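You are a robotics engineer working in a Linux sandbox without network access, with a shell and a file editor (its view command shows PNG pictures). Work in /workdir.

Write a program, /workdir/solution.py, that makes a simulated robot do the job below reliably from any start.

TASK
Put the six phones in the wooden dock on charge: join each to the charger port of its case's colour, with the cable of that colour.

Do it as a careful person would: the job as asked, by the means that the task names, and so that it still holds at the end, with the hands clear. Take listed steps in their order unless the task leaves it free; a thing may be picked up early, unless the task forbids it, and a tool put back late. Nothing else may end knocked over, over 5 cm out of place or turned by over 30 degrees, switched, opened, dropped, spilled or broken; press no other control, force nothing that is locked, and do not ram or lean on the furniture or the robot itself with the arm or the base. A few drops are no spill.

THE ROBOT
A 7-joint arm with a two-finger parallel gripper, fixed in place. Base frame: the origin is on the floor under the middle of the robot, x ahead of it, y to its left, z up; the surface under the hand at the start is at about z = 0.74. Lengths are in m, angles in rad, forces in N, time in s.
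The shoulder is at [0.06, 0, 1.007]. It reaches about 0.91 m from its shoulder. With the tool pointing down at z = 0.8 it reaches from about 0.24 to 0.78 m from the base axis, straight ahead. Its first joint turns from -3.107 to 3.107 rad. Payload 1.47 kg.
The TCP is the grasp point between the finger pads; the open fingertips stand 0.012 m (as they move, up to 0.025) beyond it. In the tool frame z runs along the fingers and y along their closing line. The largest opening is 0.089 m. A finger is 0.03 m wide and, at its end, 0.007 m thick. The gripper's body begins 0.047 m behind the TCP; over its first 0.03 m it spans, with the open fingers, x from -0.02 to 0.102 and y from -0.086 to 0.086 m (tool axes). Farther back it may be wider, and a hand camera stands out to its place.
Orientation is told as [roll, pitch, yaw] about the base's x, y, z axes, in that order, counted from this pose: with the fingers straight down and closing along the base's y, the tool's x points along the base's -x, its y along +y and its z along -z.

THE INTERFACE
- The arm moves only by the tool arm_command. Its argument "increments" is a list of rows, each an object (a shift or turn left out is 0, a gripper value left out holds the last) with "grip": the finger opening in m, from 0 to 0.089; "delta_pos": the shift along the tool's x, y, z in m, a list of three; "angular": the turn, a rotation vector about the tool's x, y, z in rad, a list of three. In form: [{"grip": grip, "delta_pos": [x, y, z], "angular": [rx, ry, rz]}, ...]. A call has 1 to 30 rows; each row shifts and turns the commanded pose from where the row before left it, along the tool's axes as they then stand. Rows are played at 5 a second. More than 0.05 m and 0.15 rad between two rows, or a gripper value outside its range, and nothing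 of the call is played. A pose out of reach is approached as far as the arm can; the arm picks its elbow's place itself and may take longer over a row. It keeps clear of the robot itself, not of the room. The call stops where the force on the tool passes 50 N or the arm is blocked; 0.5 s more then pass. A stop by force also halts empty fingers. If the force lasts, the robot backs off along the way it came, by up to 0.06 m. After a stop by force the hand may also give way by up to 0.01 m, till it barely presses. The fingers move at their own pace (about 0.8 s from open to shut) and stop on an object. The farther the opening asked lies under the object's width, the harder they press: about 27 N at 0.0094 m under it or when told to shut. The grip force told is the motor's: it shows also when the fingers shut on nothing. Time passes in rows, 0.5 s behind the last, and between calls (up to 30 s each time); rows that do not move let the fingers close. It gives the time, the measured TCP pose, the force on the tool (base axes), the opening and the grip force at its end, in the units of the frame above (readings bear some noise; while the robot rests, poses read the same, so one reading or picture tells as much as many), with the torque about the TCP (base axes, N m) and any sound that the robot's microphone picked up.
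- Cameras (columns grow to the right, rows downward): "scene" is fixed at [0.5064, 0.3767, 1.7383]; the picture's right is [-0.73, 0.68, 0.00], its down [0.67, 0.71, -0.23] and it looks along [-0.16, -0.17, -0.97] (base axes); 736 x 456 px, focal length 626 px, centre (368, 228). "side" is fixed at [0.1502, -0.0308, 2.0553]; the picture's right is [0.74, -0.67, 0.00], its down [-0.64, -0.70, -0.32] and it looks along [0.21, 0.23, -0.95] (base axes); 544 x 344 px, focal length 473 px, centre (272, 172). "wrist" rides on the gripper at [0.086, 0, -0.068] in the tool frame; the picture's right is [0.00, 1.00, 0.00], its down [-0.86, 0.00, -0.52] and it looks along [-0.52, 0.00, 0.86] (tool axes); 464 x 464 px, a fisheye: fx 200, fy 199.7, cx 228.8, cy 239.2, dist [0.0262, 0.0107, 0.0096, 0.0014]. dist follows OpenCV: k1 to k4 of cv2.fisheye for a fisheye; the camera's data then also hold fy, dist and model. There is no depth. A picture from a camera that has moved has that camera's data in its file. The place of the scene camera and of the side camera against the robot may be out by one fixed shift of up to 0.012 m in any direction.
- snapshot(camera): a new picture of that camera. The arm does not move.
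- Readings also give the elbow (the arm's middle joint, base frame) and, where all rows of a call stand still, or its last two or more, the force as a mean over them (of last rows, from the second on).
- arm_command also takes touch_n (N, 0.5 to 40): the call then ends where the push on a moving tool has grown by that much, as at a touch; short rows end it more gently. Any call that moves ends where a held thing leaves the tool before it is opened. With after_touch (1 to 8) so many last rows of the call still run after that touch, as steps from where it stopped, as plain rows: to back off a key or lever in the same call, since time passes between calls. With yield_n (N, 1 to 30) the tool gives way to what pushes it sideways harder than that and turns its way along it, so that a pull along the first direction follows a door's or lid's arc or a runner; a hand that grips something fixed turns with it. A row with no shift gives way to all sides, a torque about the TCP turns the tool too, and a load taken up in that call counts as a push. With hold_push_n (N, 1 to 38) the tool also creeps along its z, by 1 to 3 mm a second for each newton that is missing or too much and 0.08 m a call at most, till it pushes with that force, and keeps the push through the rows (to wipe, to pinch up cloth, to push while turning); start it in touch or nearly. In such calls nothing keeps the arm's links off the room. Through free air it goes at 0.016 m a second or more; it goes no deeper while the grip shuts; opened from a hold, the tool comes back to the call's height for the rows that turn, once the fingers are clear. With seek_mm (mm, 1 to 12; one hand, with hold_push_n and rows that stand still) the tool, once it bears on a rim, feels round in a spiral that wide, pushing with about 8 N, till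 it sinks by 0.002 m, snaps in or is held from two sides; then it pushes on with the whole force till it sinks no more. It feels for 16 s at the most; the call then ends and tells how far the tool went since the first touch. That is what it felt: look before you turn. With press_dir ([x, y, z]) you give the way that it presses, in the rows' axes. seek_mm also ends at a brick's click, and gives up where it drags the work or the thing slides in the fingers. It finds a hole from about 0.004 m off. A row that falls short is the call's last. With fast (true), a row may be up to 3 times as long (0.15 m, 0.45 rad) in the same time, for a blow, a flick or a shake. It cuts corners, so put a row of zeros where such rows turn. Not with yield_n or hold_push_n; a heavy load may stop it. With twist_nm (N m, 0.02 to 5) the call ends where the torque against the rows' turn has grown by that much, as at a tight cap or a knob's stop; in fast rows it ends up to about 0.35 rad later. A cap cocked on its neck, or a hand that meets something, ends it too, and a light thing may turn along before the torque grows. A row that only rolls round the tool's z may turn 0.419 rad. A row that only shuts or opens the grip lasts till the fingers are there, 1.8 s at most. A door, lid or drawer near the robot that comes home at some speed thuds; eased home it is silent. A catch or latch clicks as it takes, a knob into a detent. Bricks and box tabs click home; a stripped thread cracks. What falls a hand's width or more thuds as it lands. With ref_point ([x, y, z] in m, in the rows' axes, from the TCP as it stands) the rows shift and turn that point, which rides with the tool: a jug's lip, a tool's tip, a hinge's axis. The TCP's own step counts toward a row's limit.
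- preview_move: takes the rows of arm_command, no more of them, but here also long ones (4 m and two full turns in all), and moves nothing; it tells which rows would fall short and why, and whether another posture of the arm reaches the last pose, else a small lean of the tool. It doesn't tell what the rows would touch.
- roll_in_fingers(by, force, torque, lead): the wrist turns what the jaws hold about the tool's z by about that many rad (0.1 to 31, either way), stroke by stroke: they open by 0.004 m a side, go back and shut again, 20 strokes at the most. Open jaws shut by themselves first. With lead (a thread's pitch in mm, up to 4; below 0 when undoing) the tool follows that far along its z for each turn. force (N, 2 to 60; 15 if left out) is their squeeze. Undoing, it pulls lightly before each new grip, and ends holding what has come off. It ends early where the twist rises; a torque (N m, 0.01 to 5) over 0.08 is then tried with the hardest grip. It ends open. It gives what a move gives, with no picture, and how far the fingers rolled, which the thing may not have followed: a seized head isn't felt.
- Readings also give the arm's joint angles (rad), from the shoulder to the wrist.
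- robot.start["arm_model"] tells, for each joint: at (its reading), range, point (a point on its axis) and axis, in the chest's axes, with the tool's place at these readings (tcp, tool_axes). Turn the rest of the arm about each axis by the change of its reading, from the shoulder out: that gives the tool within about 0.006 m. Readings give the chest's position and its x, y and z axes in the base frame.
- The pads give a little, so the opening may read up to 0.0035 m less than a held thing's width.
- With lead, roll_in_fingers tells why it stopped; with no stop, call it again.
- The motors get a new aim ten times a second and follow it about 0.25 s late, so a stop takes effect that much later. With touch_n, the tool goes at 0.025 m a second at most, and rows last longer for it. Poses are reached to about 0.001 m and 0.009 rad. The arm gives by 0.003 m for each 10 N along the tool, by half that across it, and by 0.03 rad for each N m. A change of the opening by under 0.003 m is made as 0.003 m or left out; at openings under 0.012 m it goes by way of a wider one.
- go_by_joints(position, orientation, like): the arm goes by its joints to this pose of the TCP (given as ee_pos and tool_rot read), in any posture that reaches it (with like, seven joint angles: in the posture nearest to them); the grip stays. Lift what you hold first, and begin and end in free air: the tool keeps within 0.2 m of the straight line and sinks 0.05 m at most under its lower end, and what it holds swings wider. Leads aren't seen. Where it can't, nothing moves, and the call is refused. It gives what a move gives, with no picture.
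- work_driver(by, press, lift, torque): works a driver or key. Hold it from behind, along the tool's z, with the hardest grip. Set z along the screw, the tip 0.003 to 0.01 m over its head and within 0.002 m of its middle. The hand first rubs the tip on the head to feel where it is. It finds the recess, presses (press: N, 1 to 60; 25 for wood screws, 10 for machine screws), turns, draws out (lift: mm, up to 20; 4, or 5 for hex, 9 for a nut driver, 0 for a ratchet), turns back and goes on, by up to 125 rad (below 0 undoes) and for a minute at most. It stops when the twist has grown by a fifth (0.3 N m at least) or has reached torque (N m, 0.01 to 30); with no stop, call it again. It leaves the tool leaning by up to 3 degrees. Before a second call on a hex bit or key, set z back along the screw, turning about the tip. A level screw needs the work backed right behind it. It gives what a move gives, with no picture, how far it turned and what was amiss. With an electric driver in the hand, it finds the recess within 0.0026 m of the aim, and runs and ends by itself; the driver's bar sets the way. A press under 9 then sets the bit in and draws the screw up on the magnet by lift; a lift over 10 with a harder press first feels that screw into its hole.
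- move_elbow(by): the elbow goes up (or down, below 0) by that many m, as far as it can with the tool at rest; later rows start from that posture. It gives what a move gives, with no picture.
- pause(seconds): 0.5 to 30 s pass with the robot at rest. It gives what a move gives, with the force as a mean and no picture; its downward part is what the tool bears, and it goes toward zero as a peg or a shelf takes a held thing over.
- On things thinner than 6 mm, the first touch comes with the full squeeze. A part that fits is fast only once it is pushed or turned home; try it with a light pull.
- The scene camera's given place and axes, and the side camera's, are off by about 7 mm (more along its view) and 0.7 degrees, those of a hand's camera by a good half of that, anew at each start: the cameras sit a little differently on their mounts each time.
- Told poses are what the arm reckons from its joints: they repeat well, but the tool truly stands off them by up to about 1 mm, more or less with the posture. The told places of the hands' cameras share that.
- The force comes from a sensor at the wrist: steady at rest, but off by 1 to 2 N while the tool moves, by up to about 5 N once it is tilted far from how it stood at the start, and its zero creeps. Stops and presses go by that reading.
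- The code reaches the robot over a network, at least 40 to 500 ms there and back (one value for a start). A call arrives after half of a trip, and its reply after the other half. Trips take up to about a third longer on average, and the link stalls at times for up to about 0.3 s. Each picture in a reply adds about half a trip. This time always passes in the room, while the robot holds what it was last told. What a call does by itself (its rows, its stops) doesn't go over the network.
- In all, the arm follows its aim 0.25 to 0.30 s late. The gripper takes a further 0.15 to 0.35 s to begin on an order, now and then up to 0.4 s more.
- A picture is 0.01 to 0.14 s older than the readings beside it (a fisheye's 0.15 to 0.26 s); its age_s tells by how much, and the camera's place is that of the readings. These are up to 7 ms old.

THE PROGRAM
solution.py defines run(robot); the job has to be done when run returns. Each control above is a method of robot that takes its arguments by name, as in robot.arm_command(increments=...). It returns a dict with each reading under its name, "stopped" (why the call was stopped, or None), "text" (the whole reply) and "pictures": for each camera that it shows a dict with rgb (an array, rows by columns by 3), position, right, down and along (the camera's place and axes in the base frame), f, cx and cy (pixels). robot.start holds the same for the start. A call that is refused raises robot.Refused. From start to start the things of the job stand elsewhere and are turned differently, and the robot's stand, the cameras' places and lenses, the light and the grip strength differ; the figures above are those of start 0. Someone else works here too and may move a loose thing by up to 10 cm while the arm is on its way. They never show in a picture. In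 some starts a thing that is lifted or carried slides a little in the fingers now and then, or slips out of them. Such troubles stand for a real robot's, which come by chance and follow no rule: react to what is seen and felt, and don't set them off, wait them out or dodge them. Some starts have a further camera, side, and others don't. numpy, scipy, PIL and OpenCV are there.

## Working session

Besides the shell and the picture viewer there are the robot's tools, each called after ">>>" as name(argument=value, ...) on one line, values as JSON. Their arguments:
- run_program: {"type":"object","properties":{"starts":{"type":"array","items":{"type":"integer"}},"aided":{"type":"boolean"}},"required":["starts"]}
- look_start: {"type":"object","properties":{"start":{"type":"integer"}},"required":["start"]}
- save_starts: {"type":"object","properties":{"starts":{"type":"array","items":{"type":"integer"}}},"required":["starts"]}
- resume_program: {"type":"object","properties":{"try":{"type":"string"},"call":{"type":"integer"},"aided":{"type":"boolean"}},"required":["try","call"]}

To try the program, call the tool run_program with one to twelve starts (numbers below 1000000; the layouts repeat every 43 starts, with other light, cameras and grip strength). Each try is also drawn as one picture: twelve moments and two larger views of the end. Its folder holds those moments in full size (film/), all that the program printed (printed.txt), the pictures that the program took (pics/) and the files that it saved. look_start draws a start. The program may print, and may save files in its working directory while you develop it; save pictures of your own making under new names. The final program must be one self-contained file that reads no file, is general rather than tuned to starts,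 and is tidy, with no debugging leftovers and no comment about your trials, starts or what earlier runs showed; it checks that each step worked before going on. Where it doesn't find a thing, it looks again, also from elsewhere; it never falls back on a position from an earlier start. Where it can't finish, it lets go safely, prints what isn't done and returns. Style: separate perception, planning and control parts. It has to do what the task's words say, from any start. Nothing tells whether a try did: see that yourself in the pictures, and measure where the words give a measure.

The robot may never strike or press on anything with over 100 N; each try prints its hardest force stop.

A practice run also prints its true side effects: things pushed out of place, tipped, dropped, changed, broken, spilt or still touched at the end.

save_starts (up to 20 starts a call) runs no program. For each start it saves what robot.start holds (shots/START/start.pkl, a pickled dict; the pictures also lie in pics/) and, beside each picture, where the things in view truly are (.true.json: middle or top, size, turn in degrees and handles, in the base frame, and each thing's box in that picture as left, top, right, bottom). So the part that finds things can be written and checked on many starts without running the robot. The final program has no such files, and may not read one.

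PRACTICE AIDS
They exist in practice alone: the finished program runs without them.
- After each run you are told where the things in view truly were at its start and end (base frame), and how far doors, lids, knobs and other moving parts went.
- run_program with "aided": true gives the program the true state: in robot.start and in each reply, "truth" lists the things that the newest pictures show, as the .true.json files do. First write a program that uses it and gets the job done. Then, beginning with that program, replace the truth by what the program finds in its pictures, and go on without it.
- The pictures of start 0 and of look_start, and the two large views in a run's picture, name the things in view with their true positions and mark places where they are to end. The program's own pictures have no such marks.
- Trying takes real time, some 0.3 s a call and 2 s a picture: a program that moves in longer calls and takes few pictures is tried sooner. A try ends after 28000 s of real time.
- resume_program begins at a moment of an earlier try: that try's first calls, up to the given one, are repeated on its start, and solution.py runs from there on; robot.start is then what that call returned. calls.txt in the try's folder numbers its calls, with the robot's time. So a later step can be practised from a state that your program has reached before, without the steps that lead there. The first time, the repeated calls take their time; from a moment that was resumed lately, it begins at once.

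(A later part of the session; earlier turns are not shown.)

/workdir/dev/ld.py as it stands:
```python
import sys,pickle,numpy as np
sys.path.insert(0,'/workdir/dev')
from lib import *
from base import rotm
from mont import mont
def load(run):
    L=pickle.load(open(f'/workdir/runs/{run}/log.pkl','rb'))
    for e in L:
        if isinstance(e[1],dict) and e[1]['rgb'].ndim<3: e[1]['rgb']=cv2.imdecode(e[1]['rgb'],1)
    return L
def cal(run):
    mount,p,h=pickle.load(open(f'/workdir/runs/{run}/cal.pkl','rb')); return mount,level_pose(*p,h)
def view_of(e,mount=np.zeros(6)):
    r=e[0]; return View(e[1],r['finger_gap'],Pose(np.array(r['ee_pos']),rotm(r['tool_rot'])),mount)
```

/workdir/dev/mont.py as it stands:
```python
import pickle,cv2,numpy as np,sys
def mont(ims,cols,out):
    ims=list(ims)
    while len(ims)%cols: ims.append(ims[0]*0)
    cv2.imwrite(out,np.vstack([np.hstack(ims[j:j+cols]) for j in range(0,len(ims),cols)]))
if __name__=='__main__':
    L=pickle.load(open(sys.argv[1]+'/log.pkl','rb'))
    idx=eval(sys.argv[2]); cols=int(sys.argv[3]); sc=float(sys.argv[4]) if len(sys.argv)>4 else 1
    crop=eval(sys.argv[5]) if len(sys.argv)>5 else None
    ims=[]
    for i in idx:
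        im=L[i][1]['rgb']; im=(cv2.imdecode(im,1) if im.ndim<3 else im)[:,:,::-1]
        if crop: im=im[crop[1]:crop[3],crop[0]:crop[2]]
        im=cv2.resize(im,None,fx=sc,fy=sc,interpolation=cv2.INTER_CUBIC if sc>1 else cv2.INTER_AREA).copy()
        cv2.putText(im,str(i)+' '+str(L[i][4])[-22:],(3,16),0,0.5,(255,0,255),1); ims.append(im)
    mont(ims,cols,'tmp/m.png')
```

View /workdir/tmp/m.png

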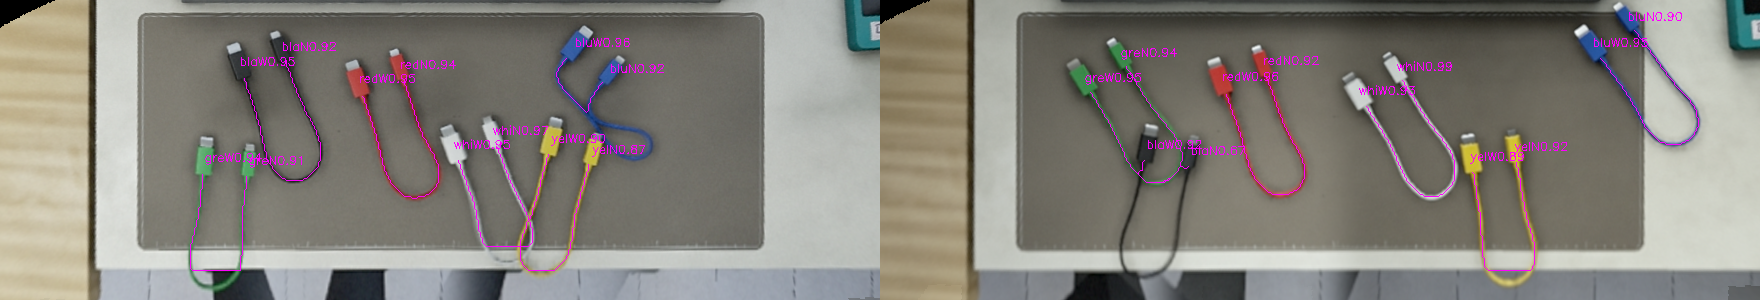

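```bash
cd /workdir/dev && N=500 python3 smoke.py; grep -c . ../tmp/log.txt; grep -E 'ERR|STEP|Traceback' ../tmp/log.txt | head; cat sm.py
```

```text
unused ['_tm']
cut
24.724273443222046
619
STEP join black wide [-0.031  0.048] None 0.0 False
STEP join green wide [-0.011 -0.18 ] None 0.0 False
STEP join red wide [-0.011  0.   ] None 0.0 False
STEP join red wide [-0.011  0.   ] None 0.0 False
STEP join yellow wide [-0.176 -0.038] None 0.0 False
STEP park blue cord [-0.066 -0.324] [-0.175 -0.46 ] 0.06 False
STEP park white cord [-0.056 -0.362] [-0.175 -0.13 ] 0.06 False
STEP park white cord [-0.056 -0.362] [-0.175 -0.13 ] 0.06 False
import sys,re
# one line per step
for run in sys.argv[1:]:
    print('==',run); out=''
    for l in open(f'/workdir/runs/{run}/log.txt'):
        l=l.strip()
        if l.startswith('STEP'): w=l.split(); out+=f'\n{n} {w[1]} {w[2]} {w[3][0]}:'
        elif l.startswith('#'):
            n=l.split()[0]; m=re.search(r' p\[(.*?)\]',l)
            if m: z=[round(float(x)) for x in m[1].split(',')]
            if 'left the tool' in l: out+=f' SLIP({n} {l.split()[1].split("/")[-1]})'
            elif 'as much as was asked' in l: out+=f' T({l.split()[1].split("/")[-1]})'
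            elif 'passed its limit' in l or 'blocked' in l: out+=f' FORCE({n})'
            elif 'out of reach' in l: out+=' reach'
            m=re.search(r"heard: ([^']*)",l)
            if m and m[1]!='snap': out+=f' <{m[1]}>'
        elif l.startswith('plug '):
            m=re.match(r'plug \w+ (\w)\w+ \[(.*)\] h (\S+) p (\S+) r (\S+) (\S+)',l); p=[round(float(x)) for x in m[2].split()]
            out+=f' | {m[1]}{p} h{m[3]} p{m[4]} r{m[5]} {m[6]}'.replace(', ',',')
        elif l.startswith('press'): w=l.split(); out+=f' {w[1][0].upper()}{float(w[2]):.0f}/{w[3]}'
        elif l.startswith(('take failed','no plug','shove')): out+=' !'+l
        elif l.startswith('seat'):
            w=l.split()
            if float(w[4])>0.15 and (float(w[3])>3.2 or float(w[4])<0.3): out+=f' seat({w[1]} {w[2][0]} {w[3]} {w[4]})'
        elif l.startswith('held'):
            w=l.split()
            if abs(float(w[3]))>3.5 and float(w[4])>0.25: out+=f' held({w[3]} {w[4]} {w[5]})'
        elif l.startswith('DROP'): out+=f' DROP({n} z{z})'
        elif l.startswith(('Trouble','ERR')): out+=' '+l
    print(out.strip())
```

>>> run_program(starts=[101,102,103,104,105,106,107,108,109,110,111,112])

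```text
start 101: the program ran to its end; ended at 743 s after 503 calls; force stops 0; side effects: none; picture: runs/022_start101/film.png
truly, at the start (base frame, m): green usb cable middle [0.309, 0.317, 0.742]; green wide plug middle [0.306, 0.401, 0.744], turned -13.0 degrees; green narrow plug middle [0.349, 0.391, 0.744], turned -13.0 degrees; black usb cable middle [0.249, 0.246, 0.743]; black wide plug middle [0.304, 0.308, 0.745], turned -57.0 degrees; black narrow plug middle [0.329, 0.271, 0.744], turned -57.0 degrees; red usb cable middle [0.39, 0.221, 0.742]; red wide plug middle [0.404, 0.303, 0.744], turned -25.0 degrees; red narrow plug middle [0.443, 0.285, 0.744], turned -25.0 degrees; white usb cable middle [0.493, 0.113, 0.742]; white wide plug middle [0.491, 0.196, 0.744], turned -14.0 degrees; white narrow plug middle [0.534, 0.186, 0.744], turned -14.0 degrees; yellow usb cable middle [0.497, -0.006, 0.742]; yellow wide plug middle [0.526, 0.072, 0.744], turned -36.0 degrees; yellow narrow plug middle [0.562, 0.047, 0.744], turned -36.0 degrees; blue usb cable middle [0.699, -0.019, 0.742]
truly, at the end (base frame, m): green usb cable middle [0.462, 0.254, 0.769]; green wide plug middle [0.479, 0.323, 0.762], turned -45.0 degrees; green narrow plug middle [0.532, 0.313, 0.797], turned -45.0 degrees; black usb cable middle [0.654, 0.063, 0.768]; black wide plug middle [0.67, 0.132, 0.762], turned -45.0 degrees; black narrow plug middle [0.723, 0.122, 0.797], turned -45.0 degrees; red usb cable middle [0.336, 0.381, 0.767]; red wide plug middle [0.351, 0.45, 0.762], turned -45.0 degrees; red narrow plug middle [0.405, 0.441, 0.797], turned -45.0 degrees; white usb cable middle [0.59, 0.127, 0.769]; white wide plug middle [0.606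, 0.196, 0.762], turned -45.0 degrees; white narrow plug middle [0.659, 0.186, 0.797], turned -45.0 degrees; yellow usb cable middle [0.398, 0.317, 0.768]; yellow wide plug middle [0.414, 0.387, 0.762], turned -46.0 degrees; yellow narrow plug middle [0.469, 0.377, 0.797], turned -45.0 degrees; blue usb cable middle [0.526, 0.19, 0.769]
All six phones are on charge.

start 102: the program ran to its end; ended at 753 s after 482 calls; force stops 0; side effects: none; picture: runs/022_start102/film.png
truly, at the start (base frame, m): green usb cable middle [0.145, 0.499, 0.742]; green wide plug middle [0.217, 0.541, 0.744], turned -75.0 degrees; green narrow plug middle [0.229, 0.499, 0.744], turned -75.0 degrees; black usb cable middle [0.24, 0.329, 0.742]; black wide plug middle [0.272, 0.406, 0.744], turned -38.0 degrees; black narrow plug middle [0.307, 0.379, 0.744], turned -38.0 degrees; red usb cable middle [0.39, 0.303, 0.742]; red wide plug middle [0.404, 0.386, 0.744], turned -25.0 degrees; red narrow plug middle [0.444, 0.368, 0.744], turned -25.0 degrees; white usb cable middle [0.424, 0.189, 0.742]; white wide plug middle [0.425, 0.273, 0.744], turned -16.0 degrees; white narrow plug middle [0.466, 0.26, 0.744], turned -16.0 degrees; yellow usb cable middle [0.461, 0.143, 0.744]; yellow wide plug middle [0.497, 0.217, 0.745], turned -42.0 degrees; yellow narrow plug middle [0.532, 0.19, 0.744], turned -43.0 degrees; blue usb cable middle [0.559, 0.118, 0.742]
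truly, at the end (base frame, m): green usb cable middle [0.426, 0.36, 0.769]; green wide plug middle [0.443, 0.429, 0.762], turned -45.0 degrees; green narrow plug middle [0.496, 0.418, 0.797], turned -45.0 degrees; black usb cable middle [0.619, 0.169, 0.767]; black wide plug middle [0.634, 0.238, 0.762], turned -45.0 degrees; black narrow plug middle [0.688, 0.228, 0.797], turned -45.0 degrees; red usb cable middle [0.299, 0.487, 0.768]; red wide plug middle [0.316, 0.557, 0.762], turned -45.0 degrees; red narrow plug middle [0.368, 0.545, 0.797], turned -45.0 degrees; white usb cable middle [0.553, 0.233, 0.769]; white wide plug middle [0.571, 0.302, 0.762], turned -45.0 degrees; white narrow plug middle [0.623, 0.291, 0.797], turned -45.0 degrees; yellow usb cable middle [0.363, 0.423, 0.767]; yellow wide plug middle [0.379, 0.493, 0.761], turned -45.0 degrees; yellow narrow plug middle [0.432, 0.482, 0.797], turned -45.0 degrees; blue usb cable middle [0.49, 0.297, 0.768]
All six phones are on charge.

start 103: the program ran to its end; ended at 983 s after 551 calls; force stops 0; side effects: none; picture: runs/022_start103/film.png
truly, at the start (base frame, m): green usb cable middle [0.155, 0.515, 0.742]; green wide plug middle [0.203, 0.583, 0.744], turned -50.0 degrees; green narrow plug middle [0.231, 0.549, 0.744], turned -50.0 degrees; black usb cable middle [0.232, 0.373, 0.743]; black wide plug middle [0.286, 0.437, 0.745], turned -56.0 degrees; black narrow plug middle [0.311, 0.401, 0.744], turned -56.0 degrees; red usb cable middle [0.299, 0.436, 0.742]; red wide plug middle [0.37, 0.481, 0.744], turned -74.0 degrees; red narrow plug middle [0.383, 0.439, 0.744], turned -74.0 degrees; white usb cable middle [0.4, 0.356, 0.742]; white wide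 plug middle [0.473, 0.397, 0.744], turned -76.0 degrees; white narrow plug middle [0.484, 0.354, 0.744], turned -76.0 degrees; yellow usb cable middle [0.417, 0.235, 0.742]; yellow wide plug middle [0.491, 0.274, 0.744], turned -77.0 degrees; yellow narrow plug middle [0.501, 0.231, 0.744], turned -77.0 degrees; blue usb cable middle [0.599, 0.184, 0.742]
truly, at the end (base frame, m): green usb cable middle [0.427, 0.431, 0.769]; green wide plug middle [0.443, 0.5, 0.762], turned -45.0 degrees; green narrow plug middle [0.497, 0.49, 0.797], turned -45.0 degrees; black usb cable middle [0.62, 0.243, 0.782]; black wide plug middle [0.634, 0.309, 0.761], turned 135.0 degrees; black narrow plug middle [0.688, 0.299, 0.797], turned 135.0 degrees; red usb cable middle [0.3, 0.557, 0.769]; red wide plug middle [0.316, 0.627, 0.762], turned -45.0 degrees; red narrow plug middle [0.369, 0.616, 0.797], turned -45.0 degrees; white usb cable middle [0.554, 0.303, 0.769]; white wide plug middle [0.571, 0.373, 0.762], turned -45.0 degrees; white narrow plug middle [0.624, 0.362, 0.797], turned -45.0 degrees; yellow usb cable middle [0.364, 0.494, 0.768]; yellow wide plug middle [0.38, 0.564, 0.762], turned -45.0 degrees; yellow narrow plug middle [0.433, 0.553, 0.797], turned -45.0 degrees; blue usb cable middle [0.49, 0.367, 0.769]
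All six phones are on charge.

start 104: the program ran to its end; ended at 773 s after 513 calls; force stops 0; side effects: none; picture: runs/022_start104/film.png
truly, at the start (base frame, m): green usb cable middle [0.316, 0.19, 0.742]; green wide plug middle [0.396, 0.169, 0.744], turned -120.0 degrees; green narrow plug middle [0.374, 0.13, 0.744], turned -120.0 degrees; black usb cable middle [0.301, 0.012, 0.742]; black wide plug middle [0.361, 0.069, 0.744], turned -62.0 degrees; black narrow plug middle [0.382, 0.031, 0.744], turned -62.0 degrees; red usb cable middle [0.41, 0.029, 0.742]; red wide plug middle [0.48, 0.073, 0.744], turned -108.0 degrees; red narrow plug middle [0.467, 0.031, 0.744], turned -108.0 degrees; white usb cable middle [0.393, -0.175, 0.742]; white wide plug middle [0.45, -0.118, 0.744], turned -55.0 degrees; white narrow plug middle [0.476, -0.154, 0.744], turned -55.0 degrees; yellow usb cable middle [0.349, -0.249, 0.742]; yellow wide plug middle [0.417, -0.2, 0.744], turned -70.0 degrees; yellow narrow plug middle [0.432, -0.241, 0.744], turned -70.0 degrees; blue usb cable middle [0.395, -0.382, 0.742]
truly, at the end (base frame, m): green usb cable middle [0.456, -0.047, 0.769]; green wide plug middle [0.517, -0.01, 0.762], turned -90.0 degrees; green narrow plug middle [0.547, -0.055, 0.797], turned -90.0 degrees; black usb cable middle [0.457, -0.317, 0.768]; black wide plug middle [0.517, -0.28, 0.762], turned -90.0 degrees; black narrow plug middle [0.547, -0.325, 0.797], turned -90.0 degrees; red usb cable middle [0.498, 0.107, 0.759]; red wide plug middle [0.517, 0.17, 0.762], turned -90.0 degrees; red narrow plug middle [0.547, 0.125, 0.795], turned -86.0 degrees; white usb cable middle [0.456, -0.222, 0.769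]; white wide plug middle [0.517, -0.19, 0.763], turned -90.0 degrees; white narrow plug middle [0.548, -0.235, 0.797], turned -90.0 degrees; yellow usb cable middle [0.457, 0.042, 0.768]; yellow wide plug middle [0.517, 0.08, 0.763], turned -90.0 degrees; yellow narrow plug middle [0.548, 0.035, 0.797], turned -90.0 degrees; blue usb cable middle [0.456, -0.137, 0.768]
All six phones are on charge.

start 105: the program ran to its end; ended at 712 s after 478 calls; force stops 0; side effects: none; picture: runs/022_start105/film.png
truly, at the start (base frame, m): green usb cable middle [0.166, 0.432, 0.742]; green wide plug middle [0.24, 0.471, 0.744], turned -78.0 degrees; green narrow plug middle [0.25, 0.428, 0.744], turned -78.0 degrees; black usb cable middle [0.27, 0.359, 0.742]; black wide plug middle [0.33, 0.417, 0.744], turned -61.0 degrees; black narrow plug middle [0.351, 0.379, 0.744], turned -61.0 degrees; red usb cable middle [0.353, 0.223, 0.742]; red wide plug middle [0.375, 0.304, 0.744], turned -31.0 degrees; red narrow plug middle [0.413, 0.281, 0.744], turned -31.0 degrees; white usb cable middle [0.457, 0.171, 0.742]; white wide plug middle [0.495, 0.245, 0.744], turned -43.0 degrees; white narrow plug middle [0.527, 0.215, 0.744], turned -43.0 degrees; yellow usb cable middle [0.52, 0.095, 0.742]; yellow wide plug middle [0.542, 0.176, 0.744], turned -30.0 degrees; yellow narrow plug middle [0.58, 0.154, 0.744], turned -30.0 degrees; blue usb cable middle [0.559, 0.01, 0.742]
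truly, at the end (base frame, m): green usb cable middle [0.462, 0.325, 0.768]; green wide plug middle [0.479, 0.394, 0.761], turned -45.0 degrees; green narrow plug middle [0.532, 0.383, 0.797], turned -45.0 degrees; black usb cable middle [0.654, 0.134, 0.767]; black wide plug middle [0.67, 0.203, 0.762], turned -45.0 degrees; black narrow plug middle [0.723, 0.192, 0.797], turned -45.0 degrees; red usb cable middle [0.335, 0.452, 0.768]; red wide plug middle [0.351, 0.521, 0.762], turned -45.0 degrees; red narrow plug middle [0.405, 0.511, 0.797], turned -45.0 degrees; white usb cable middle [0.589, 0.197, 0.769]; white wide plug middle [0.606, 0.266, 0.762], turned -45.0 degrees; white narrow plug middle [0.659, 0.255, 0.797], turned -45.0 degrees; yellow usb cable middle [0.399, 0.388, 0.768]; yellow wide plug middle [0.415, 0.458, 0.762], turned -45.0 degrees; yellow narrow plug middle [0.468, 0.448, 0.797], turned -45.0 degrees; blue usb cable middle [0.525, 0.261, 0.768]
All six phones are on charge.

start 106: the program ran to its end; ended at 662 s after 471 calls; force stops 0; side effects: none; picture: runs/022_start106/film.png
truly, at the start (base frame, m): green usb cable middle [0.251, 0.412, 0.742]; green wide plug middle [0.326, 0.45, 0.744], turned -78.0 degrees; green narrow plug middle [0.335, 0.407, 0.744], turned -78.0 degrees; black usb cable middle [0.295, 0.219, 0.742]; black wide plug middle [0.345, 0.286, 0.744], turned -53.0 degrees; black narrow plug middle [0.372, 0.251, 0.744], turned -53.0 degrees; red usb cable middle [0.455, 0.228, 0.742]; red wide plug middle [0.471, 0.31, 0.744], turned -27.0 degrees; red narrow plug middle [0.51, 0.29, 0.744], turned -27.0 degrees; white usb cable middle [0.487, 0.139, 0.742]; white wide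 plug middle [0.529, 0.211, 0.744], turned -46.0 degrees; white narrow plug middle [0.56, 0.179, 0.744], turned -46.0 degrees; yellow usb cable middle [0.526, 0.08, 0.742]; yellow wide plug middle [0.579, 0.145, 0.744], turned -54.0 degrees; yellow narrow plug middle [0.605, 0.109, 0.744], turned -54.0 degrees; blue usb cable middle [0.613, 0.051, 0.742]
truly, at the end (base frame, m): green usb cable middle [0.498, 0.289, 0.766]; green wide plug middle [0.514, 0.358, 0.761], turned -45.0 degrees; green narrow plug middle [0.567, 0.347, 0.797], turned -45.0 degrees; black usb cable middle [0.689, 0.099, 0.767]; black wide plug middle [0.705, 0.167, 0.762], turned -45.0 degrees; black narrow plug middle [0.759, 0.158, 0.796], turned -45.0 degrees; red usb cable middle [0.371, 0.417, 0.767]; red wide plug middle [0.387, 0.486, 0.762], turned -45.0 degrees; red narrow plug middle [0.44, 0.476, 0.797], turned -45.0 degrees; white usb cable middle [0.625, 0.162, 0.768]; white wide plug middle [0.641, 0.231, 0.761], turned -45.0 degrees; white narrow plug middle [0.694, 0.221, 0.797], turned -45.0 degrees; yellow usb cable middle [0.434, 0.353, 0.766]; yellow wide plug middle [0.45, 0.422, 0.761], turned -45.0 degrees; yellow narrow plug middle [0.504, 0.411, 0.797], turned -46.0 degrees; blue usb cable middle [0.561, 0.226, 0.768]
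All six phones are on charge.

start 107: the program ran to its end; ended at 777 s after 512 calls; force stops 0; side effects: none; picture: runs/022_start107/film.png
truly, at the start (base frame, m): green usb cable middle [0.185, 0.44, 0.744]; green wide plug middle [0.213, 0.518, 0.744], turned -35.0 degrees; green narrow plug middle [0.249, 0.495, 0.745], turned -34.0 degrees; black usb cable middle [0.219, 0.418, 0.742]; black wide plug middle [0.289, 0.466, 0.744], turned -70.0 degrees; black narrow plug middle [0.301, 0.423, 0.744], turned -70.0 degrees; red usb cable middle [0.214, 0.302, 0.742]; red wide plug middle [0.275, 0.359, 0.744], turned -62.0 degrees; red narrow plug middle [0.295, 0.321, 0.744], turned -62.0 degrees; white usb cable middle [0.323, 0.3, 0.742]; white wide plug middle [0.381, 0.361, 0.744], turned -62.0 degrees; white narrow plug middle [0.402, 0.323, 0.744], turned -62.0 degrees; yellow usb cable middle [0.462, 0.174, 0.742]; yellow wide plug middle [0.495, 0.251, 0.744], turned -39.0 degrees; yellow narrow plug middle [0.53, 0.223, 0.744], turned -39.0 degrees; blue usb cable middle [0.567, 0.056, 0.742]
truly, at the end (base frame, m): green usb cable middle [0.355, 0.36, 0.769]; green wide plug middle [0.373, 0.429, 0.762], turned -45.0 degrees; green narrow plug middle [0.426, 0.419, 0.797], turned -45.0 degrees; black usb cable middle [0.548, 0.169, 0.767]; black wide plug middle [0.564, 0.238, 0.761], turned -45.0 degrees; black narrow plug middle [0.617, 0.227, 0.797], turned -45.0 degrees; red usb cable middle [0.229, 0.487, 0.768]; red wide plug middle [0.245, 0.556, 0.763], turned -45.0 degrees; red narrow plug middle [0.298, 0.546, 0.797], turned -45.0 degrees; white usb cable middle [0.488, 0.231, 0.769]; white wide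 plug middle [0.5, 0.302, 0.762], turned -45.0 degrees; white narrow plug middle [0.554, 0.292, 0.797], turned -45.0 degrees; yellow usb cable middle [0.293, 0.424, 0.766]; yellow wide plug middle [0.309, 0.493, 0.762], turned -45.0 degrees; yellow narrow plug middle [0.362, 0.483, 0.797], turned -45.0 degrees; blue usb cable middle [0.42, 0.296, 0.768]
All six phones are on charge.

start 108: the program ran to its end; ended at 763 s after 473 calls; force stops 0; side effects: none; picture: runs/022_start108/film.png
truly, at the start (base frame, m): green usb cable middle [0.16, 0.359, 0.742]; green wide plug middle [0.188, 0.438, 0.744], turned -35.0 degrees; green narrow plug middle [0.224, 0.413, 0.744], turned -35.0 degrees; black usb cable middle [0.275, 0.37, 0.742]; black wide plug middle [0.291, 0.452, 0.744], turned -26.0 degrees; black narrow plug middle [0.331, 0.433, 0.744], turned -26.0 degrees; red usb cable middle [0.38, 0.321, 0.742]; red wide plug middle [0.421, 0.394, 0.744], turned -46.0 degrees; red narrow plug middle [0.452, 0.363, 0.744], turned -46.0 degrees; white usb cable middle [0.427, 0.225, 0.742]; white wide plug middle [0.456, 0.303, 0.744], turned -36.0 degrees; white narrow plug middle [0.492, 0.277, 0.744], turned -36.0 degrees; yellow usb cable middle [0.473, 0.13, 0.742]; yellow wide plug middle [0.489, 0.213, 0.744], turned -26.0 degrees; yellow narrow plug middle [0.529, 0.194, 0.744], turned -26.0 degrees; blue usb cable middle [0.617, 0.095, 0.742]
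truly, at the end (base frame, m): green usb cable middle [0.427, 0.36, 0.769]; green wide plug middle [0.443, 0.429, 0.762], turned -45.0 degrees; green narrow plug middle [0.497, 0.419, 0.797], turned -45.0 degrees; black usb cable middle [0.618, 0.17, 0.768]; black wide plug middle [0.634, 0.238, 0.763], turned -45.0 degrees; black narrow plug middle [0.687, 0.229, 0.797], turned -45.0 degrees; red usb cable middle [0.299, 0.487, 0.769]; red wide plug middle [0.316, 0.556, 0.762], turned -45.0 degrees; red narrow plug middle [0.369, 0.547, 0.797], turned -45.0 degrees; white usb cable middle [0.554, 0.232, 0.769]; white wide plug middle [0.571, 0.301, 0.762], turned -44.0 degrees; white narrow plug middle [0.624, 0.292, 0.797], turned -45.0 degrees; yellow usb cable middle [0.363, 0.423, 0.768]; yellow wide plug middle [0.38, 0.493, 0.762], turned -45.0 degrees; yellow narrow plug middle [0.433, 0.482, 0.797], turned -45.0 degrees; blue usb cable middle [0.49, 0.296, 0.769]
All six phones are on charge.

start 109: the program ran to its end; ended at 873 s after 565 calls; force stops 0; side effects: none; picture: runs/022_start109/film.png
truly, at the start (base frame, m): green usb cable middle [0.321, 0.305, 0.742]; green wide plug middle [0.308, 0.387, 0.744], turned -6.0 degrees; green narrow plug middle [0.352, 0.382, 0.744], turned -6.0 degrees; black usb cable middle [0.366, 0.357, 0.747]; black wide plug middle [0.416, 0.422, 0.744], turned -53.0 degrees; black narrow plug middle [0.443, 0.387, 0.744], turned -53.0 degrees; red usb cable middle [0.412, 0.24, 0.742]; red wide plug middle [0.478, 0.298, 0.744], turned -58.0 degrees; red narrow plug middle [0.482, 0.265, 0.744], turned -50.0 degrees; white usb cable middle [0.508, 0.195, 0.742]; white wide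 plug middle [0.562, 0.258, 0.744], turned -52.0 degrees; white narrow plug middle [0.587, 0.224, 0.744], turned -58.0 degrees; yellow usb cable middle [0.596, 0.185, 0.742]; yellow wide plug middle [0.651, 0.249, 0.744], turned -56.0 degrees; yellow narrow plug middle [0.675, 0.212, 0.744], turned -56.0 degrees; blue usb cable middle [0.664, 0.039, 0.742]
truly, at the end (base frame, m): green usb cable middle [0.532, 0.325, 0.769]; green wide plug middle [0.55, 0.394, 0.762], turned -45.0 degrees; green narrow plug middle [0.602, 0.383, 0.797], turned -45.0 degrees; black usb cable middle [0.723, 0.135, 0.769]; black wide plug middle [0.74, 0.203, 0.762], turned -45.0 degrees; black narrow plug middle [0.794, 0.193, 0.797], turned -45.0 degrees; red usb cable middle [0.405, 0.452, 0.767]; red wide plug middle [0.422, 0.521, 0.762], turned -45.0 degrees; red narrow plug middle [0.474, 0.511, 0.797], turned -45.0 degrees; white usb cable middle [0.66, 0.198, 0.769]; white wide plug middle [0.677, 0.266, 0.762], turned -45.0 degrees; white narrow plug middle [0.73, 0.256, 0.797], turned -45.0 degrees; yellow usb cable middle [0.468, 0.388, 0.767]; yellow wide plug middle [0.486, 0.457, 0.762], turned -45.0 degrees; yellow narrow plug middle [0.538, 0.446, 0.797], turned -46.0 degrees; blue usb cable middle [0.597, 0.261, 0.767]
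All six phones are on charge.

start 110: the program ran to its end; ended at 737 s after 471 calls; force stops 0; side effects: none; picture: runs/022_start110/film.png
truly, at the start (base frame, m): green usb cable middle [0.277, 0.453, 0.742]; green wide plug middle [0.339, 0.509, 0.744], turned -63.0 degrees; green narrow plug middle [0.359, 0.469, 0.744], turned -63.0 degrees; black usb cable middle [0.333, 0.329, 0.742]; black wide plug middle [0.402, 0.375, 0.744], turned -71.0 degrees; black narrow plug middle [0.416, 0.334, 0.744], turned -71.0 degrees; red usb cable middle [0.371, 0.199, 0.742]; red wide plug middle [0.438, 0.25, 0.744], turned -69.0 degrees; red narrow plug middle [0.454, 0.209, 0.744], turned -69.0 degrees; white usb cable middle [0.47, 0.152, 0.742]; white wide plug middle [0.527, 0.212, 0.744], turned -59.0 degrees; white narrow plug middle [0.55, 0.175, 0.744], turned -59.0 degrees; yellow usb cable middle [0.526, 0.058, 0.742]; yellow wide plug middle [0.569, 0.13, 0.744], turned -45.0 degrees; yellow narrow plug middle [0.598, 0.1, 0.744], turned -46.0 degrees; blue usb cable middle [0.622, 0.066, 0.742]
truly, at the end (base frame, m): green usb cable middle [0.498, 0.289, 0.77]; green wide plug middle [0.514, 0.358, 0.762], turned -45.0 degrees; green narrow plug middle [0.568, 0.348, 0.797], turned -45.0 degrees; black usb cable middle [0.689, 0.098, 0.768]; black wide plug middle [0.705, 0.167, 0.763], turned -45.0 degrees; black narrow plug middle [0.758, 0.157, 0.797], turned -45.0 degrees; red usb cable middle [0.371, 0.417, 0.766]; red wide plug middle [0.387, 0.486, 0.762], turned -45.0 degrees; red narrow plug middle [0.44, 0.476, 0.796], turned -45.0 degrees; white usb cable middle [0.625, 0.162, 0.768]; white wide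 plug middle [0.641, 0.231, 0.761], turned -45.0 degrees; white narrow plug middle [0.695, 0.221, 0.797], turned -45.0 degrees; yellow usb cable middle [0.434, 0.353, 0.768]; yellow wide plug middle [0.45, 0.422, 0.762], turned -45.0 degrees; yellow narrow plug middle [0.504, 0.412, 0.797], turned -45.0 degrees; blue usb cable middle [0.562, 0.226, 0.767]
All six phones are on charge.

start 111: the program ran to its end; ended at 838 s after 511 calls; force stops 0; side effects: none; picture: runs/022_start111/film.png
truly, at the start (base frame, m): green usb cable middle [0.399, 0.206, 0.742]; green wide plug middle [0.481, 0.194, 0.744], turned -114.0 degrees; green narrow plug middle [0.464, 0.153, 0.744], turned -114.0 degrees; black usb cable middle [0.307, 0.04, 0.742]; black wide plug middle [0.371, 0.093, 0.744], turned -66.0 degrees; black narrow plug middle [0.389, 0.053, 0.744], turned -66.0 degrees; red usb cable middle [0.367, -0.02, 0.742]; red wide plug middle [0.451, -0.016, 0.744], turned -103.0 degrees; red narrow plug middle [0.441, -0.059, 0.744], turned -103.0 degrees; white usb cable middle [0.3, -0.102, 0.742]; white wide plug middle [0.38, -0.079, 0.744], turned -89.0 degrees; white narrow plug middle [0.381, -0.123, 0.744], turned -89.0 degrees; yellow usb cable middle [0.383, -0.227, 0.742]; yellow wide plug middle [0.453, -0.181, 0.744], turned -72.0 degrees; yellow narrow plug middle [0.467, -0.222, 0.744], turned -72.0 degrees; blue usb cable middle [0.388, -0.329, 0.742]
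truly, at the end (base frame, m): green usb cable middle [0.457, -0.047, 0.768]; green wide plug middle [0.517, -0.01, 0.762], turned -90.0 degrees; green narrow plug middle [0.548, -0.055, 0.797], turned -90.0 degrees; black usb cable middle [0.457, -0.317, 0.768]; black wide plug middle [0.517, -0.28, 0.763], turned -90.0 degrees; black narrow plug middle [0.547, -0.325, 0.797], turned -90.0 degrees; red usb cable middle [0.456, 0.133, 0.769]; red wide plug middle [0.517, 0.17, 0.762], turned -90.0 degrees; red narrow plug middle [0.547, 0.125, 0.797], turned -90.0 degrees; white usb cable middle [0.457, -0.227, 0.769]; white wide plug middle [0.517, -0.19, 0.762], turned -90.0 degrees; white narrow plug middle [0.548, -0.235, 0.797], turned -90.0 degrees; yellow usb cable middle [0.457, 0.043, 0.767]; yellow wide plug middle [0.517, 0.08, 0.762], turned -90.0 degrees; yellow narrow plug middle [0.548, 0.035, 0.797], turned -90.0 degrees; blue usb cable middle [0.456, -0.137, 0.768]
All six phones are on charge.

start 112: the program ran to its end; ended at 1193 s after 648 calls; force stops 0; side effects: none; picture: runs/022_start112/film.png
truly, at the start (base frame, m): green usb cable middle [0.267, 0.339, 0.742]; green wide plug middle [0.324, 0.4, 0.744], turned -59.0 degrees; green narrow plug middle [0.347, 0.362, 0.744], turned -59.0 degrees; black usb cable middle [0.316, 0.246, 0.742]; black wide plug middle [0.372, 0.307, 0.744], turned -58.0 degrees; black narrow plug middle [0.396, 0.27, 0.744], turned -58.0 degrees; red usb cable middle [0.425, 0.209, 0.742]; red wide plug middle [0.489, 0.263, 0.744], turned -66.0 degrees; red narrow plug middle [0.507, 0.223, 0.744], turned -66.0 degrees; white usb cable middle [0.502, 0.096, 0.742];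 white wide plug middle [0.55, 0.164, 0.744], turned -50.0 degrees; white narrow plug middle [0.578, 0.131, 0.744], turned -50.0 degrees; yellow usb cable middle [0.481, 0.026, 0.743]; yellow wide plug middle [0.505, 0.106, 0.745], turned -33.0 degrees; yellow narrow plug middle [0.543, 0.083, 0.744], turned -33.0 degrees; blue usb cable middle [0.684, -0.028, 0.742]
truly, at the end (base frame, m): green usb cable middle [0.498, 0.218, 0.767]; green wide plug middle [0.514, 0.288, 0.761], turned -45.0 degrees; green narrow plug middle [0.567, 0.277, 0.797], turned -45.0 degrees; black usb cable middle [0.689, 0.028, 0.767]; black wide plug middle [0.705, 0.097, 0.762], turned -45.0 degrees; black narrow plug middle [0.758, 0.086, 0.797], turned -45.0 degrees; red usb cable middle [0.371, 0.345, 0.769]; red wide plug middle [0.387, 0.415, 0.762], turned -45.0 degrees; red narrow plug middle [0.441, 0.405, 0.797], turned -45.0 degrees; white usb cable middle [0.624, 0.091, 0.768]; white wide plug middle [0.641, 0.16, 0.762], turned -45.0 degrees; white narrow plug middle [0.694, 0.149, 0.797], turned -46.0 degrees; yellow usb cable middle [0.436, 0.283, 0.763]; yellow wide plug middle [0.451, 0.351, 0.762], turned -45.0 degrees; yellow narrow plug middle [0.504, 0.341, 0.796], turned -45.0 degrees; blue usb cable middle [0.561, 0.155, 0.768]
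All six phones are on charge.
```

```bash
cd /workdir; cp -r src tmp/src_022; python3 dev/sm.py 022_start104 022_start103 022_start112 022_start109 022_start111; grep -l Trouble runs/022*/log.txt; ls runs/022_start104/film
```

```text
== 022_start104
#31 join green w: | w[-134,-1,4] h-30 p0 r4 0.96 H11/8.1 | n[-29,-229,3] h-3 p2 r-0 0.98 H8/5.1
#100 park white w: | w[-80,-288,4] h36 p0 r2 0.98
#132 join blue w: | w[-64,-509,3] h16 p0 r-0 0.98 H11/7.2 | n[-26,-322,4] h-5 p3 r-0 0.98 H8/5.4
#200 park yellow w: | w[-114,-371,4] h21 p0 r2 0.96
#232 join black w: | w[-169,-101,5] h28 p2 r-0 0.99 H11/7.4 | n[-30,-498,4] h-2 p2 r-10 0.95 H8/4.6
#303 join red w: | w[-51,-97,4] h-18 p-0 r1 0.96 H11/7.3 | n[-23,-53,4] h-15 p1 r-4 0.98 H7/5.4
#371 join white w: | w[-176,-289,6] h-4 p1 r-16 0.98 H9/8.4 | n[-29,-412,5] h-2 p2 r-9 0.97 H10/6.2
#440 join yellow w: | w[-176,-418,5] h-5 p-1 r0 0.96 H10/8.1 | n[-34,-147,5] h-8 p4 r-4 0.94 H10/6.0
== 022_start103
#31 join green w: | w[-125,49,5] h-6 p0 r14 0.98 H8/7.8 | n[-30,-230,5] h-4 p4 r1 0.97 H9/5.5
#98 join red w: | w[-79,-141,6] h-29 p-1 r8 0.96 H8/7.2 | n[-30,-50,5] h-4 p4 r1 0.98 H8/5.5
#167 park black w: | w[-147,-150,6] h-68 p-2 r8 0.79 T(take) !take failed 0.0257
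#191 park yellow w: | w[-140,-372,5] h-32 p-1 r1 0.97
#223 join white w: | w[-65,-274,6] h-31 p3 r3 0.98 H11/8.1 | n[-25,-409,6] h-0 p4 r4 0.96 H8/5.2
#294 join blue w: | w[-43,-511,5] h-14 p0 r11 0.97 H8/7.4 | n[-30,-320,5] h-3 p4 r-0 0.98 H8/4.9
#363 join black w: | w[-147,-149,6] h-67 p-2 r-4 0.81 T(take) !take failed 0.026
#387 join yellow w: | w[-175,-369,6] h-5 p1 r9 0.96 H9/7.3 | n[-28,-135,5] h0 p6 r-0 0.94 H8/5.7
#453 park black c: | c[-190,-128,1] h-53 p0 r0 1
#482 join black w: | w[-188,-142,6] h57 p-4 r2 0.98 H10/7.4 | n[-40,-506,7] h-57 p-10 r-6 0.98 H8/5.6
== 022_start112
#31 park black w: | w[-100,-66,6] h-14 p3 r13 0.96
#63 join red w: | w[-49,-179,5] h-21 p-0 r-2 0.98 H8/7.4 | n[-28,-50,5] h-4 p3 r-2 0.97 H8/5.4
#130 park blue w: | w[-34,-531,4] h-21 p0 r0 0.98 T(lay_down)
#162 join black w: | w[-174,-69,6] h-5 p-1 r11 0.97 H8/7.2 | n[-24,-494,4] h5 p0 r-1 0.95 H8/4.7
#229 join green w: | w[-69,34,4] h-14 p1 r-0 0.98 H8/7.8 | n[-31,-228,4] h-2 p3 r-0 0.98 H8/4.9
#297 join white w: | w[-75,-292,6] h-5 p-0 r-3 0.98 H9/7.1 | n[-31,-412,6] h-4 p3 r-6 0.98 H8/4.7
#369 join yellow w: | w[-119,-322,6] h-29 p5 r-3 0.86 T(take) !take failed 0.0264
#394 join yellow w: | w[-119,-322,6] h-29 p6 r-3 0.86 T(take) !take failed 0.026
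#418 join blue w: | w[-175,-449,5] h-5 p0 r3 0.98 H8/7.9 | n[-29,-316,4] h-1 p3 r0 0.98 H7/5.7
#487 park yellow c: | c[-186,-328,1] h-15 p0 r0 1 T(take)
#516 join yellow w: | w[-166,-407,9] h36 p-3 r87 0.95
#533 join yellow w: | w[-166,-407,9] h36 p-2 r87 0.95
#550 park yellow c: | c[-214,-442,1] h30 p0 r0 1
#579 join yellow w: | w[-146,-434,4] h-6 p1 r0 0.97 H8/7.2 | n[-19,-139,4] h-0 p-2 r-2 0.93 held(-4.5 0.4 0.39) H10/5.4
== 022_start109
#31 park red w: | w[-131,-197,5] h-13 p-0 r7 0.98
#65 join green w: | w[-189,-15,4] h39 p0 r4 0.96 S16/1.0 S12/0.7 H9/7.0 | n[-28,-232,4] h-2 p5 r0 0.96 H8/5.5
#152 park black w: | w[-87,-65,5] h-14 p1 r14 0.97 T(lay_down)
#184 join red w: | w[-177,-168,5] h-7 p-0 r8 0.97 H8/7.6 | n[-28,-46,5] h2 p4 r0 0.98 H8/4.9
#250 park blue w: | w[-111,-471,5] h15 p0 r12 0.97 T(lay_down)
#282 join black w: | w[-152,42,5] h-11 p0 r14 0.96 H8/6.5 | n[-32,-497,4] h1 p2 r15 0.96 H10/5.7
#354 join yellow w: | w[-45,-354,5] h-11 p1 r8 0.96 H8/7.8 | n[-31,-139,5] h-3 p5 r1 0.94 H8/3.7
#423 join white w: | w[-100,-285,6] h-7 p2 r4 0.98 H9/8.2 | n[-29,-407,5] h-2 p4 r-4 0.97 H9/5.6
#493 join blue w: | w[-175,-468,5] h-5 p1 r11 0.97 H15/7.9 | n[-29,-319,4] h-3 p3 r-0 0.98 H8/6.0 seat(yellow n 4.0 0.69)
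== 022_start111
#31 park black w: | w[-159,-78,6] h23 p2 r15 0.98
#65 join yellow w: | w[-78,-351,5] h18 p1 r2 0.97 H8/7.8 | n[-28,-141,5] h-2 p7 r-1 0.94 H8/5.6
#131 join white w: | w[-150,-249,6] h0 p2 r9 0.98 H11/8.0 | n[-31,-410,6] h-4 p4 r-8 0.98 H9/6.1
#202 join blue w: | w[-68,-461,4] h11 p0 r3 0.98 H10/8.3 | n[-30,-320,4] h-3 p3 r-0 0.98 H8/5.1
#269 join black w: | w[-175,-78,6] h-6 p-1 r16 0.98 H8/8.3 | n[-31,-501,4] h-3 p2 r0 0.95 H8/4.8
#339 park green w: | w[-49,24,4] h-24 p0 r-5 0.98 T(lay_down)
#371 join red w: | w[-80,-186,5] h-14 p1 r1 0.97 H10/8.0 | n[-27,-50,5] h-4 p4 r-2 0.97 H8/5.4
#440 join green w: | w[-120,42,5] h-8 p1 r9 0.97 H10/8.1 | n[-31,-231,4] h-4 p4 r-0 0.97 H5/4.2 seat(black n 3.5 0.92)
runs/022_start101/log.txt
00_0s.png
01_41s.png
02_66s.png
03_102s.png
04_143s.png
05_179s.png
06_252s.png
07_312s.png
08_432s.png
09_596s.png
10_663s.png
11_773s.png
```

View /workdir/runs/022_start104/film.png

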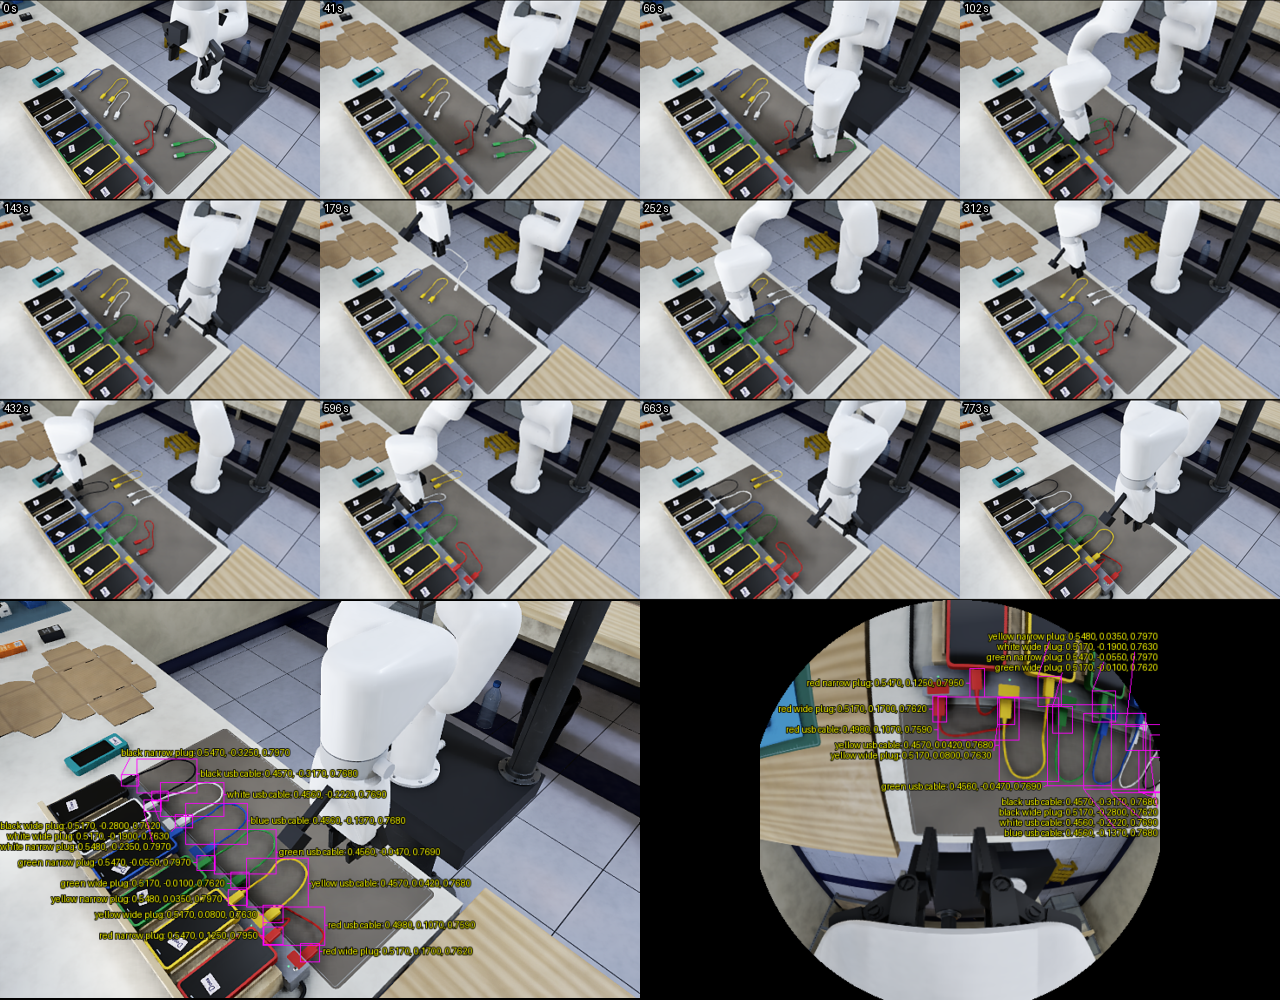

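```bash
cd /workdir && cat dev/pk.py; grep -n 'pic' runs/022_start104/log.txt | sed -n '45,90p' | cut -c1-80 | tr '\n' ';'; grep -B3 -A3 Trouble runs/022_start101/log.txt | cut -c1-200
```

```text
# pk.py cols scale crop run:call run:call ...   (first picture at or after a call)
import sys,re,pickle,cv2,numpy as np
from mont import mont
cols,sc,crop=int(sys.argv[1]),float(sys.argv[2]),eval(sys.argv[3]); ims=[]; C={}
for a in sys.argv[4:]:
    run,calls=a.split(':')
    if run not in C: C[run]=pickle.load(open(f'/workdir/runs/{run}/log.pkl','rb'))
    P=[(int(m[1]),int(m[2])) for m in re.finditer(r'#(\d+) pic(\d+)',open(f'/workdir/runs/{run}/log.txt').read())]
    for c in calls.split(','):
        c,_,o=c.partition('+'); j=next(i for i,(n,k) in enumerate(P) if n>=int(c))+int(o or 0); n,k=P[j]
        im=cv2.imdecode(C[run][k][1]['rgb'],1)[:,:,::-1]
        if crop: im=im[crop[1]:crop[3],crop[0]:crop[2]]
        im=cv2.resize(im,None,fx=sc,fy=sc,interpolation=cv2.INTER_CUBIC if sc>1 else cv2.INTER_AREA).copy()
        cv2.putText(im,f'{run[9:]} #{n} {C[run][k][4][-12:]}',(3,16),0,0.5,(255,0,255),1); ims.append(im)
mont(ims,cols,'/workdir/tmp/m.png')
277:#226 pic44 survey;279:#228 pic45 survey;281:#230 pic46 survey;283:#232 pic47 survey;287:#234 pic48 join/inspect;289:#236 pic49 join/inspect;307:#250 pic50 join/move_cable/hold_is_true;327:#268 pic51 join/inspect;329:#270 pic52 join/inspect;343:#280 pic53 join/move_cable/hold_is_true;362:#297 pic54 survey;364:#299 pic55 survey;366:#301 pic56 survey;368:#303 pic57 survey;372:#305 pic58 join/inspect;374:#307 pic59 join/inspect;391:#320 pic60 join/move_cable/hold_is_true;411:#338 pic61 join/inspect;413:#340 pic62 join/inspect;426:#349 pic63 join/move_cable/hold_is_true;444:#365 pic64 survey;446:#367 pic65 survey;448:#369 pic66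 survey;450:#371 pic67 survey;454:#373 pic68 join/inspect;456:#375 pic69 join/inspect;473:#388 pic70 join/move_cable/hold_is_true;491:#404 pic71 join/inspect;493:#406 pic72 join/inspect;508:#417 pic73 join/move_cable/hold_is_true;527:#434 pic74 survey;529:#436 pic75 survey;531:#438 pic76 survey;533:#440 pic77 survey;537:#442 pic78 join/inspect;539:#444 pic79 join/inspect;556:#457 pic80 join/move_cable/hold_is_true;575:#474 pic81 join/inspect;577:#476 pic82 join/inspect;591:#486 pic83 join/move_cable/hold_is_true;609:#502 pic84 check_seats/seat_gaps;613:#504 pic85 check_seats/seat_gaps;617:#506 pic86 check_seats/seat_gaps;621:#508 pic87 check_seats/seat_gaps;625:#510 pic88 check_seats/seat_gaps;629:#512 pic89 check_seats/seat_gaps;#97 pic22 survey
#98 survey n7 t148.2 p[-180.4, -524.5, 150.0] F[-0.1, -0.3, -0.1] g0.0888 j-0.6 
#99 pic23 survey
Trouble: unseen ['red']
#100 survey n2 t150.6 p[-229.1, -589.4, 150.2] F[-0.0, -0.3, -0.3] g0.0888 j-0.597 
#101 survey/unfold n0 t152.1 p[-229.4, -589.9, 150.3] F[-0.4, -0.4, -0.3] g0.0888 j0.007 
#102 survey n4 t153.6 p[-229.5, -590.0, 150.1] F[-0.4, -0.2, -0.1] g0.0888 j0.003 
--
#109 pic27 survey
#110 survey n7 t162.5 p[-230.3, 70.0, 150.4] F[-0.3, -0.1, 0.0] g0.0888 j0.867 
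#111 pic28 survey
Trouble: unseen ['red']
plan 1.16 ('park', 'black')
parking 0.11904079934095686
STEP park black wide [-0.126 -0.062] [-0.175 -0.06 ] 0.0 False
--
#141 pic34 survey
#142 survey n7 t212.7 p[-180.2, -524.7, 149.9] F[-0.1, -0.1, -0.4] g0.0888 j-0.599 
#143 pic35 survey
Trouble: unseen ['red']
#144 survey n2 t215.8 p[-230.1, -589.5, 149.8] F[-0.1, 0.0, -0.1] g0.0888 j-0.597 
#145 survey/unfold n0 t218.1 p[-230.0, -589.6, 150.1] F[-0.4, -0.4, -0.4] g0.0888 j0.009 
#146 survey n4 t219.5 p[-230.3, -589.8, 150.2] F[-0.4, -0.1, -0.4] g0.0888 j0.009 
--
#153 pic39 survey
#154 survey n7 t228.5 p[-229.8, 70.1, 149.3] F[-0.3, -0.1, -0.1] g0.0888 j0.85 
#155 pic40 survey
Trouble: unseen ['red']
plan 1.32 ('join', 'red')
STEP join red wide [-0.082 -0.142] None 0.0 False
#156 join/inspect n8 t232.5 p[-157.0, -91.5, 84.4] F[-0.4, -0.2, -0.3] g0.0259 j0.686 
```

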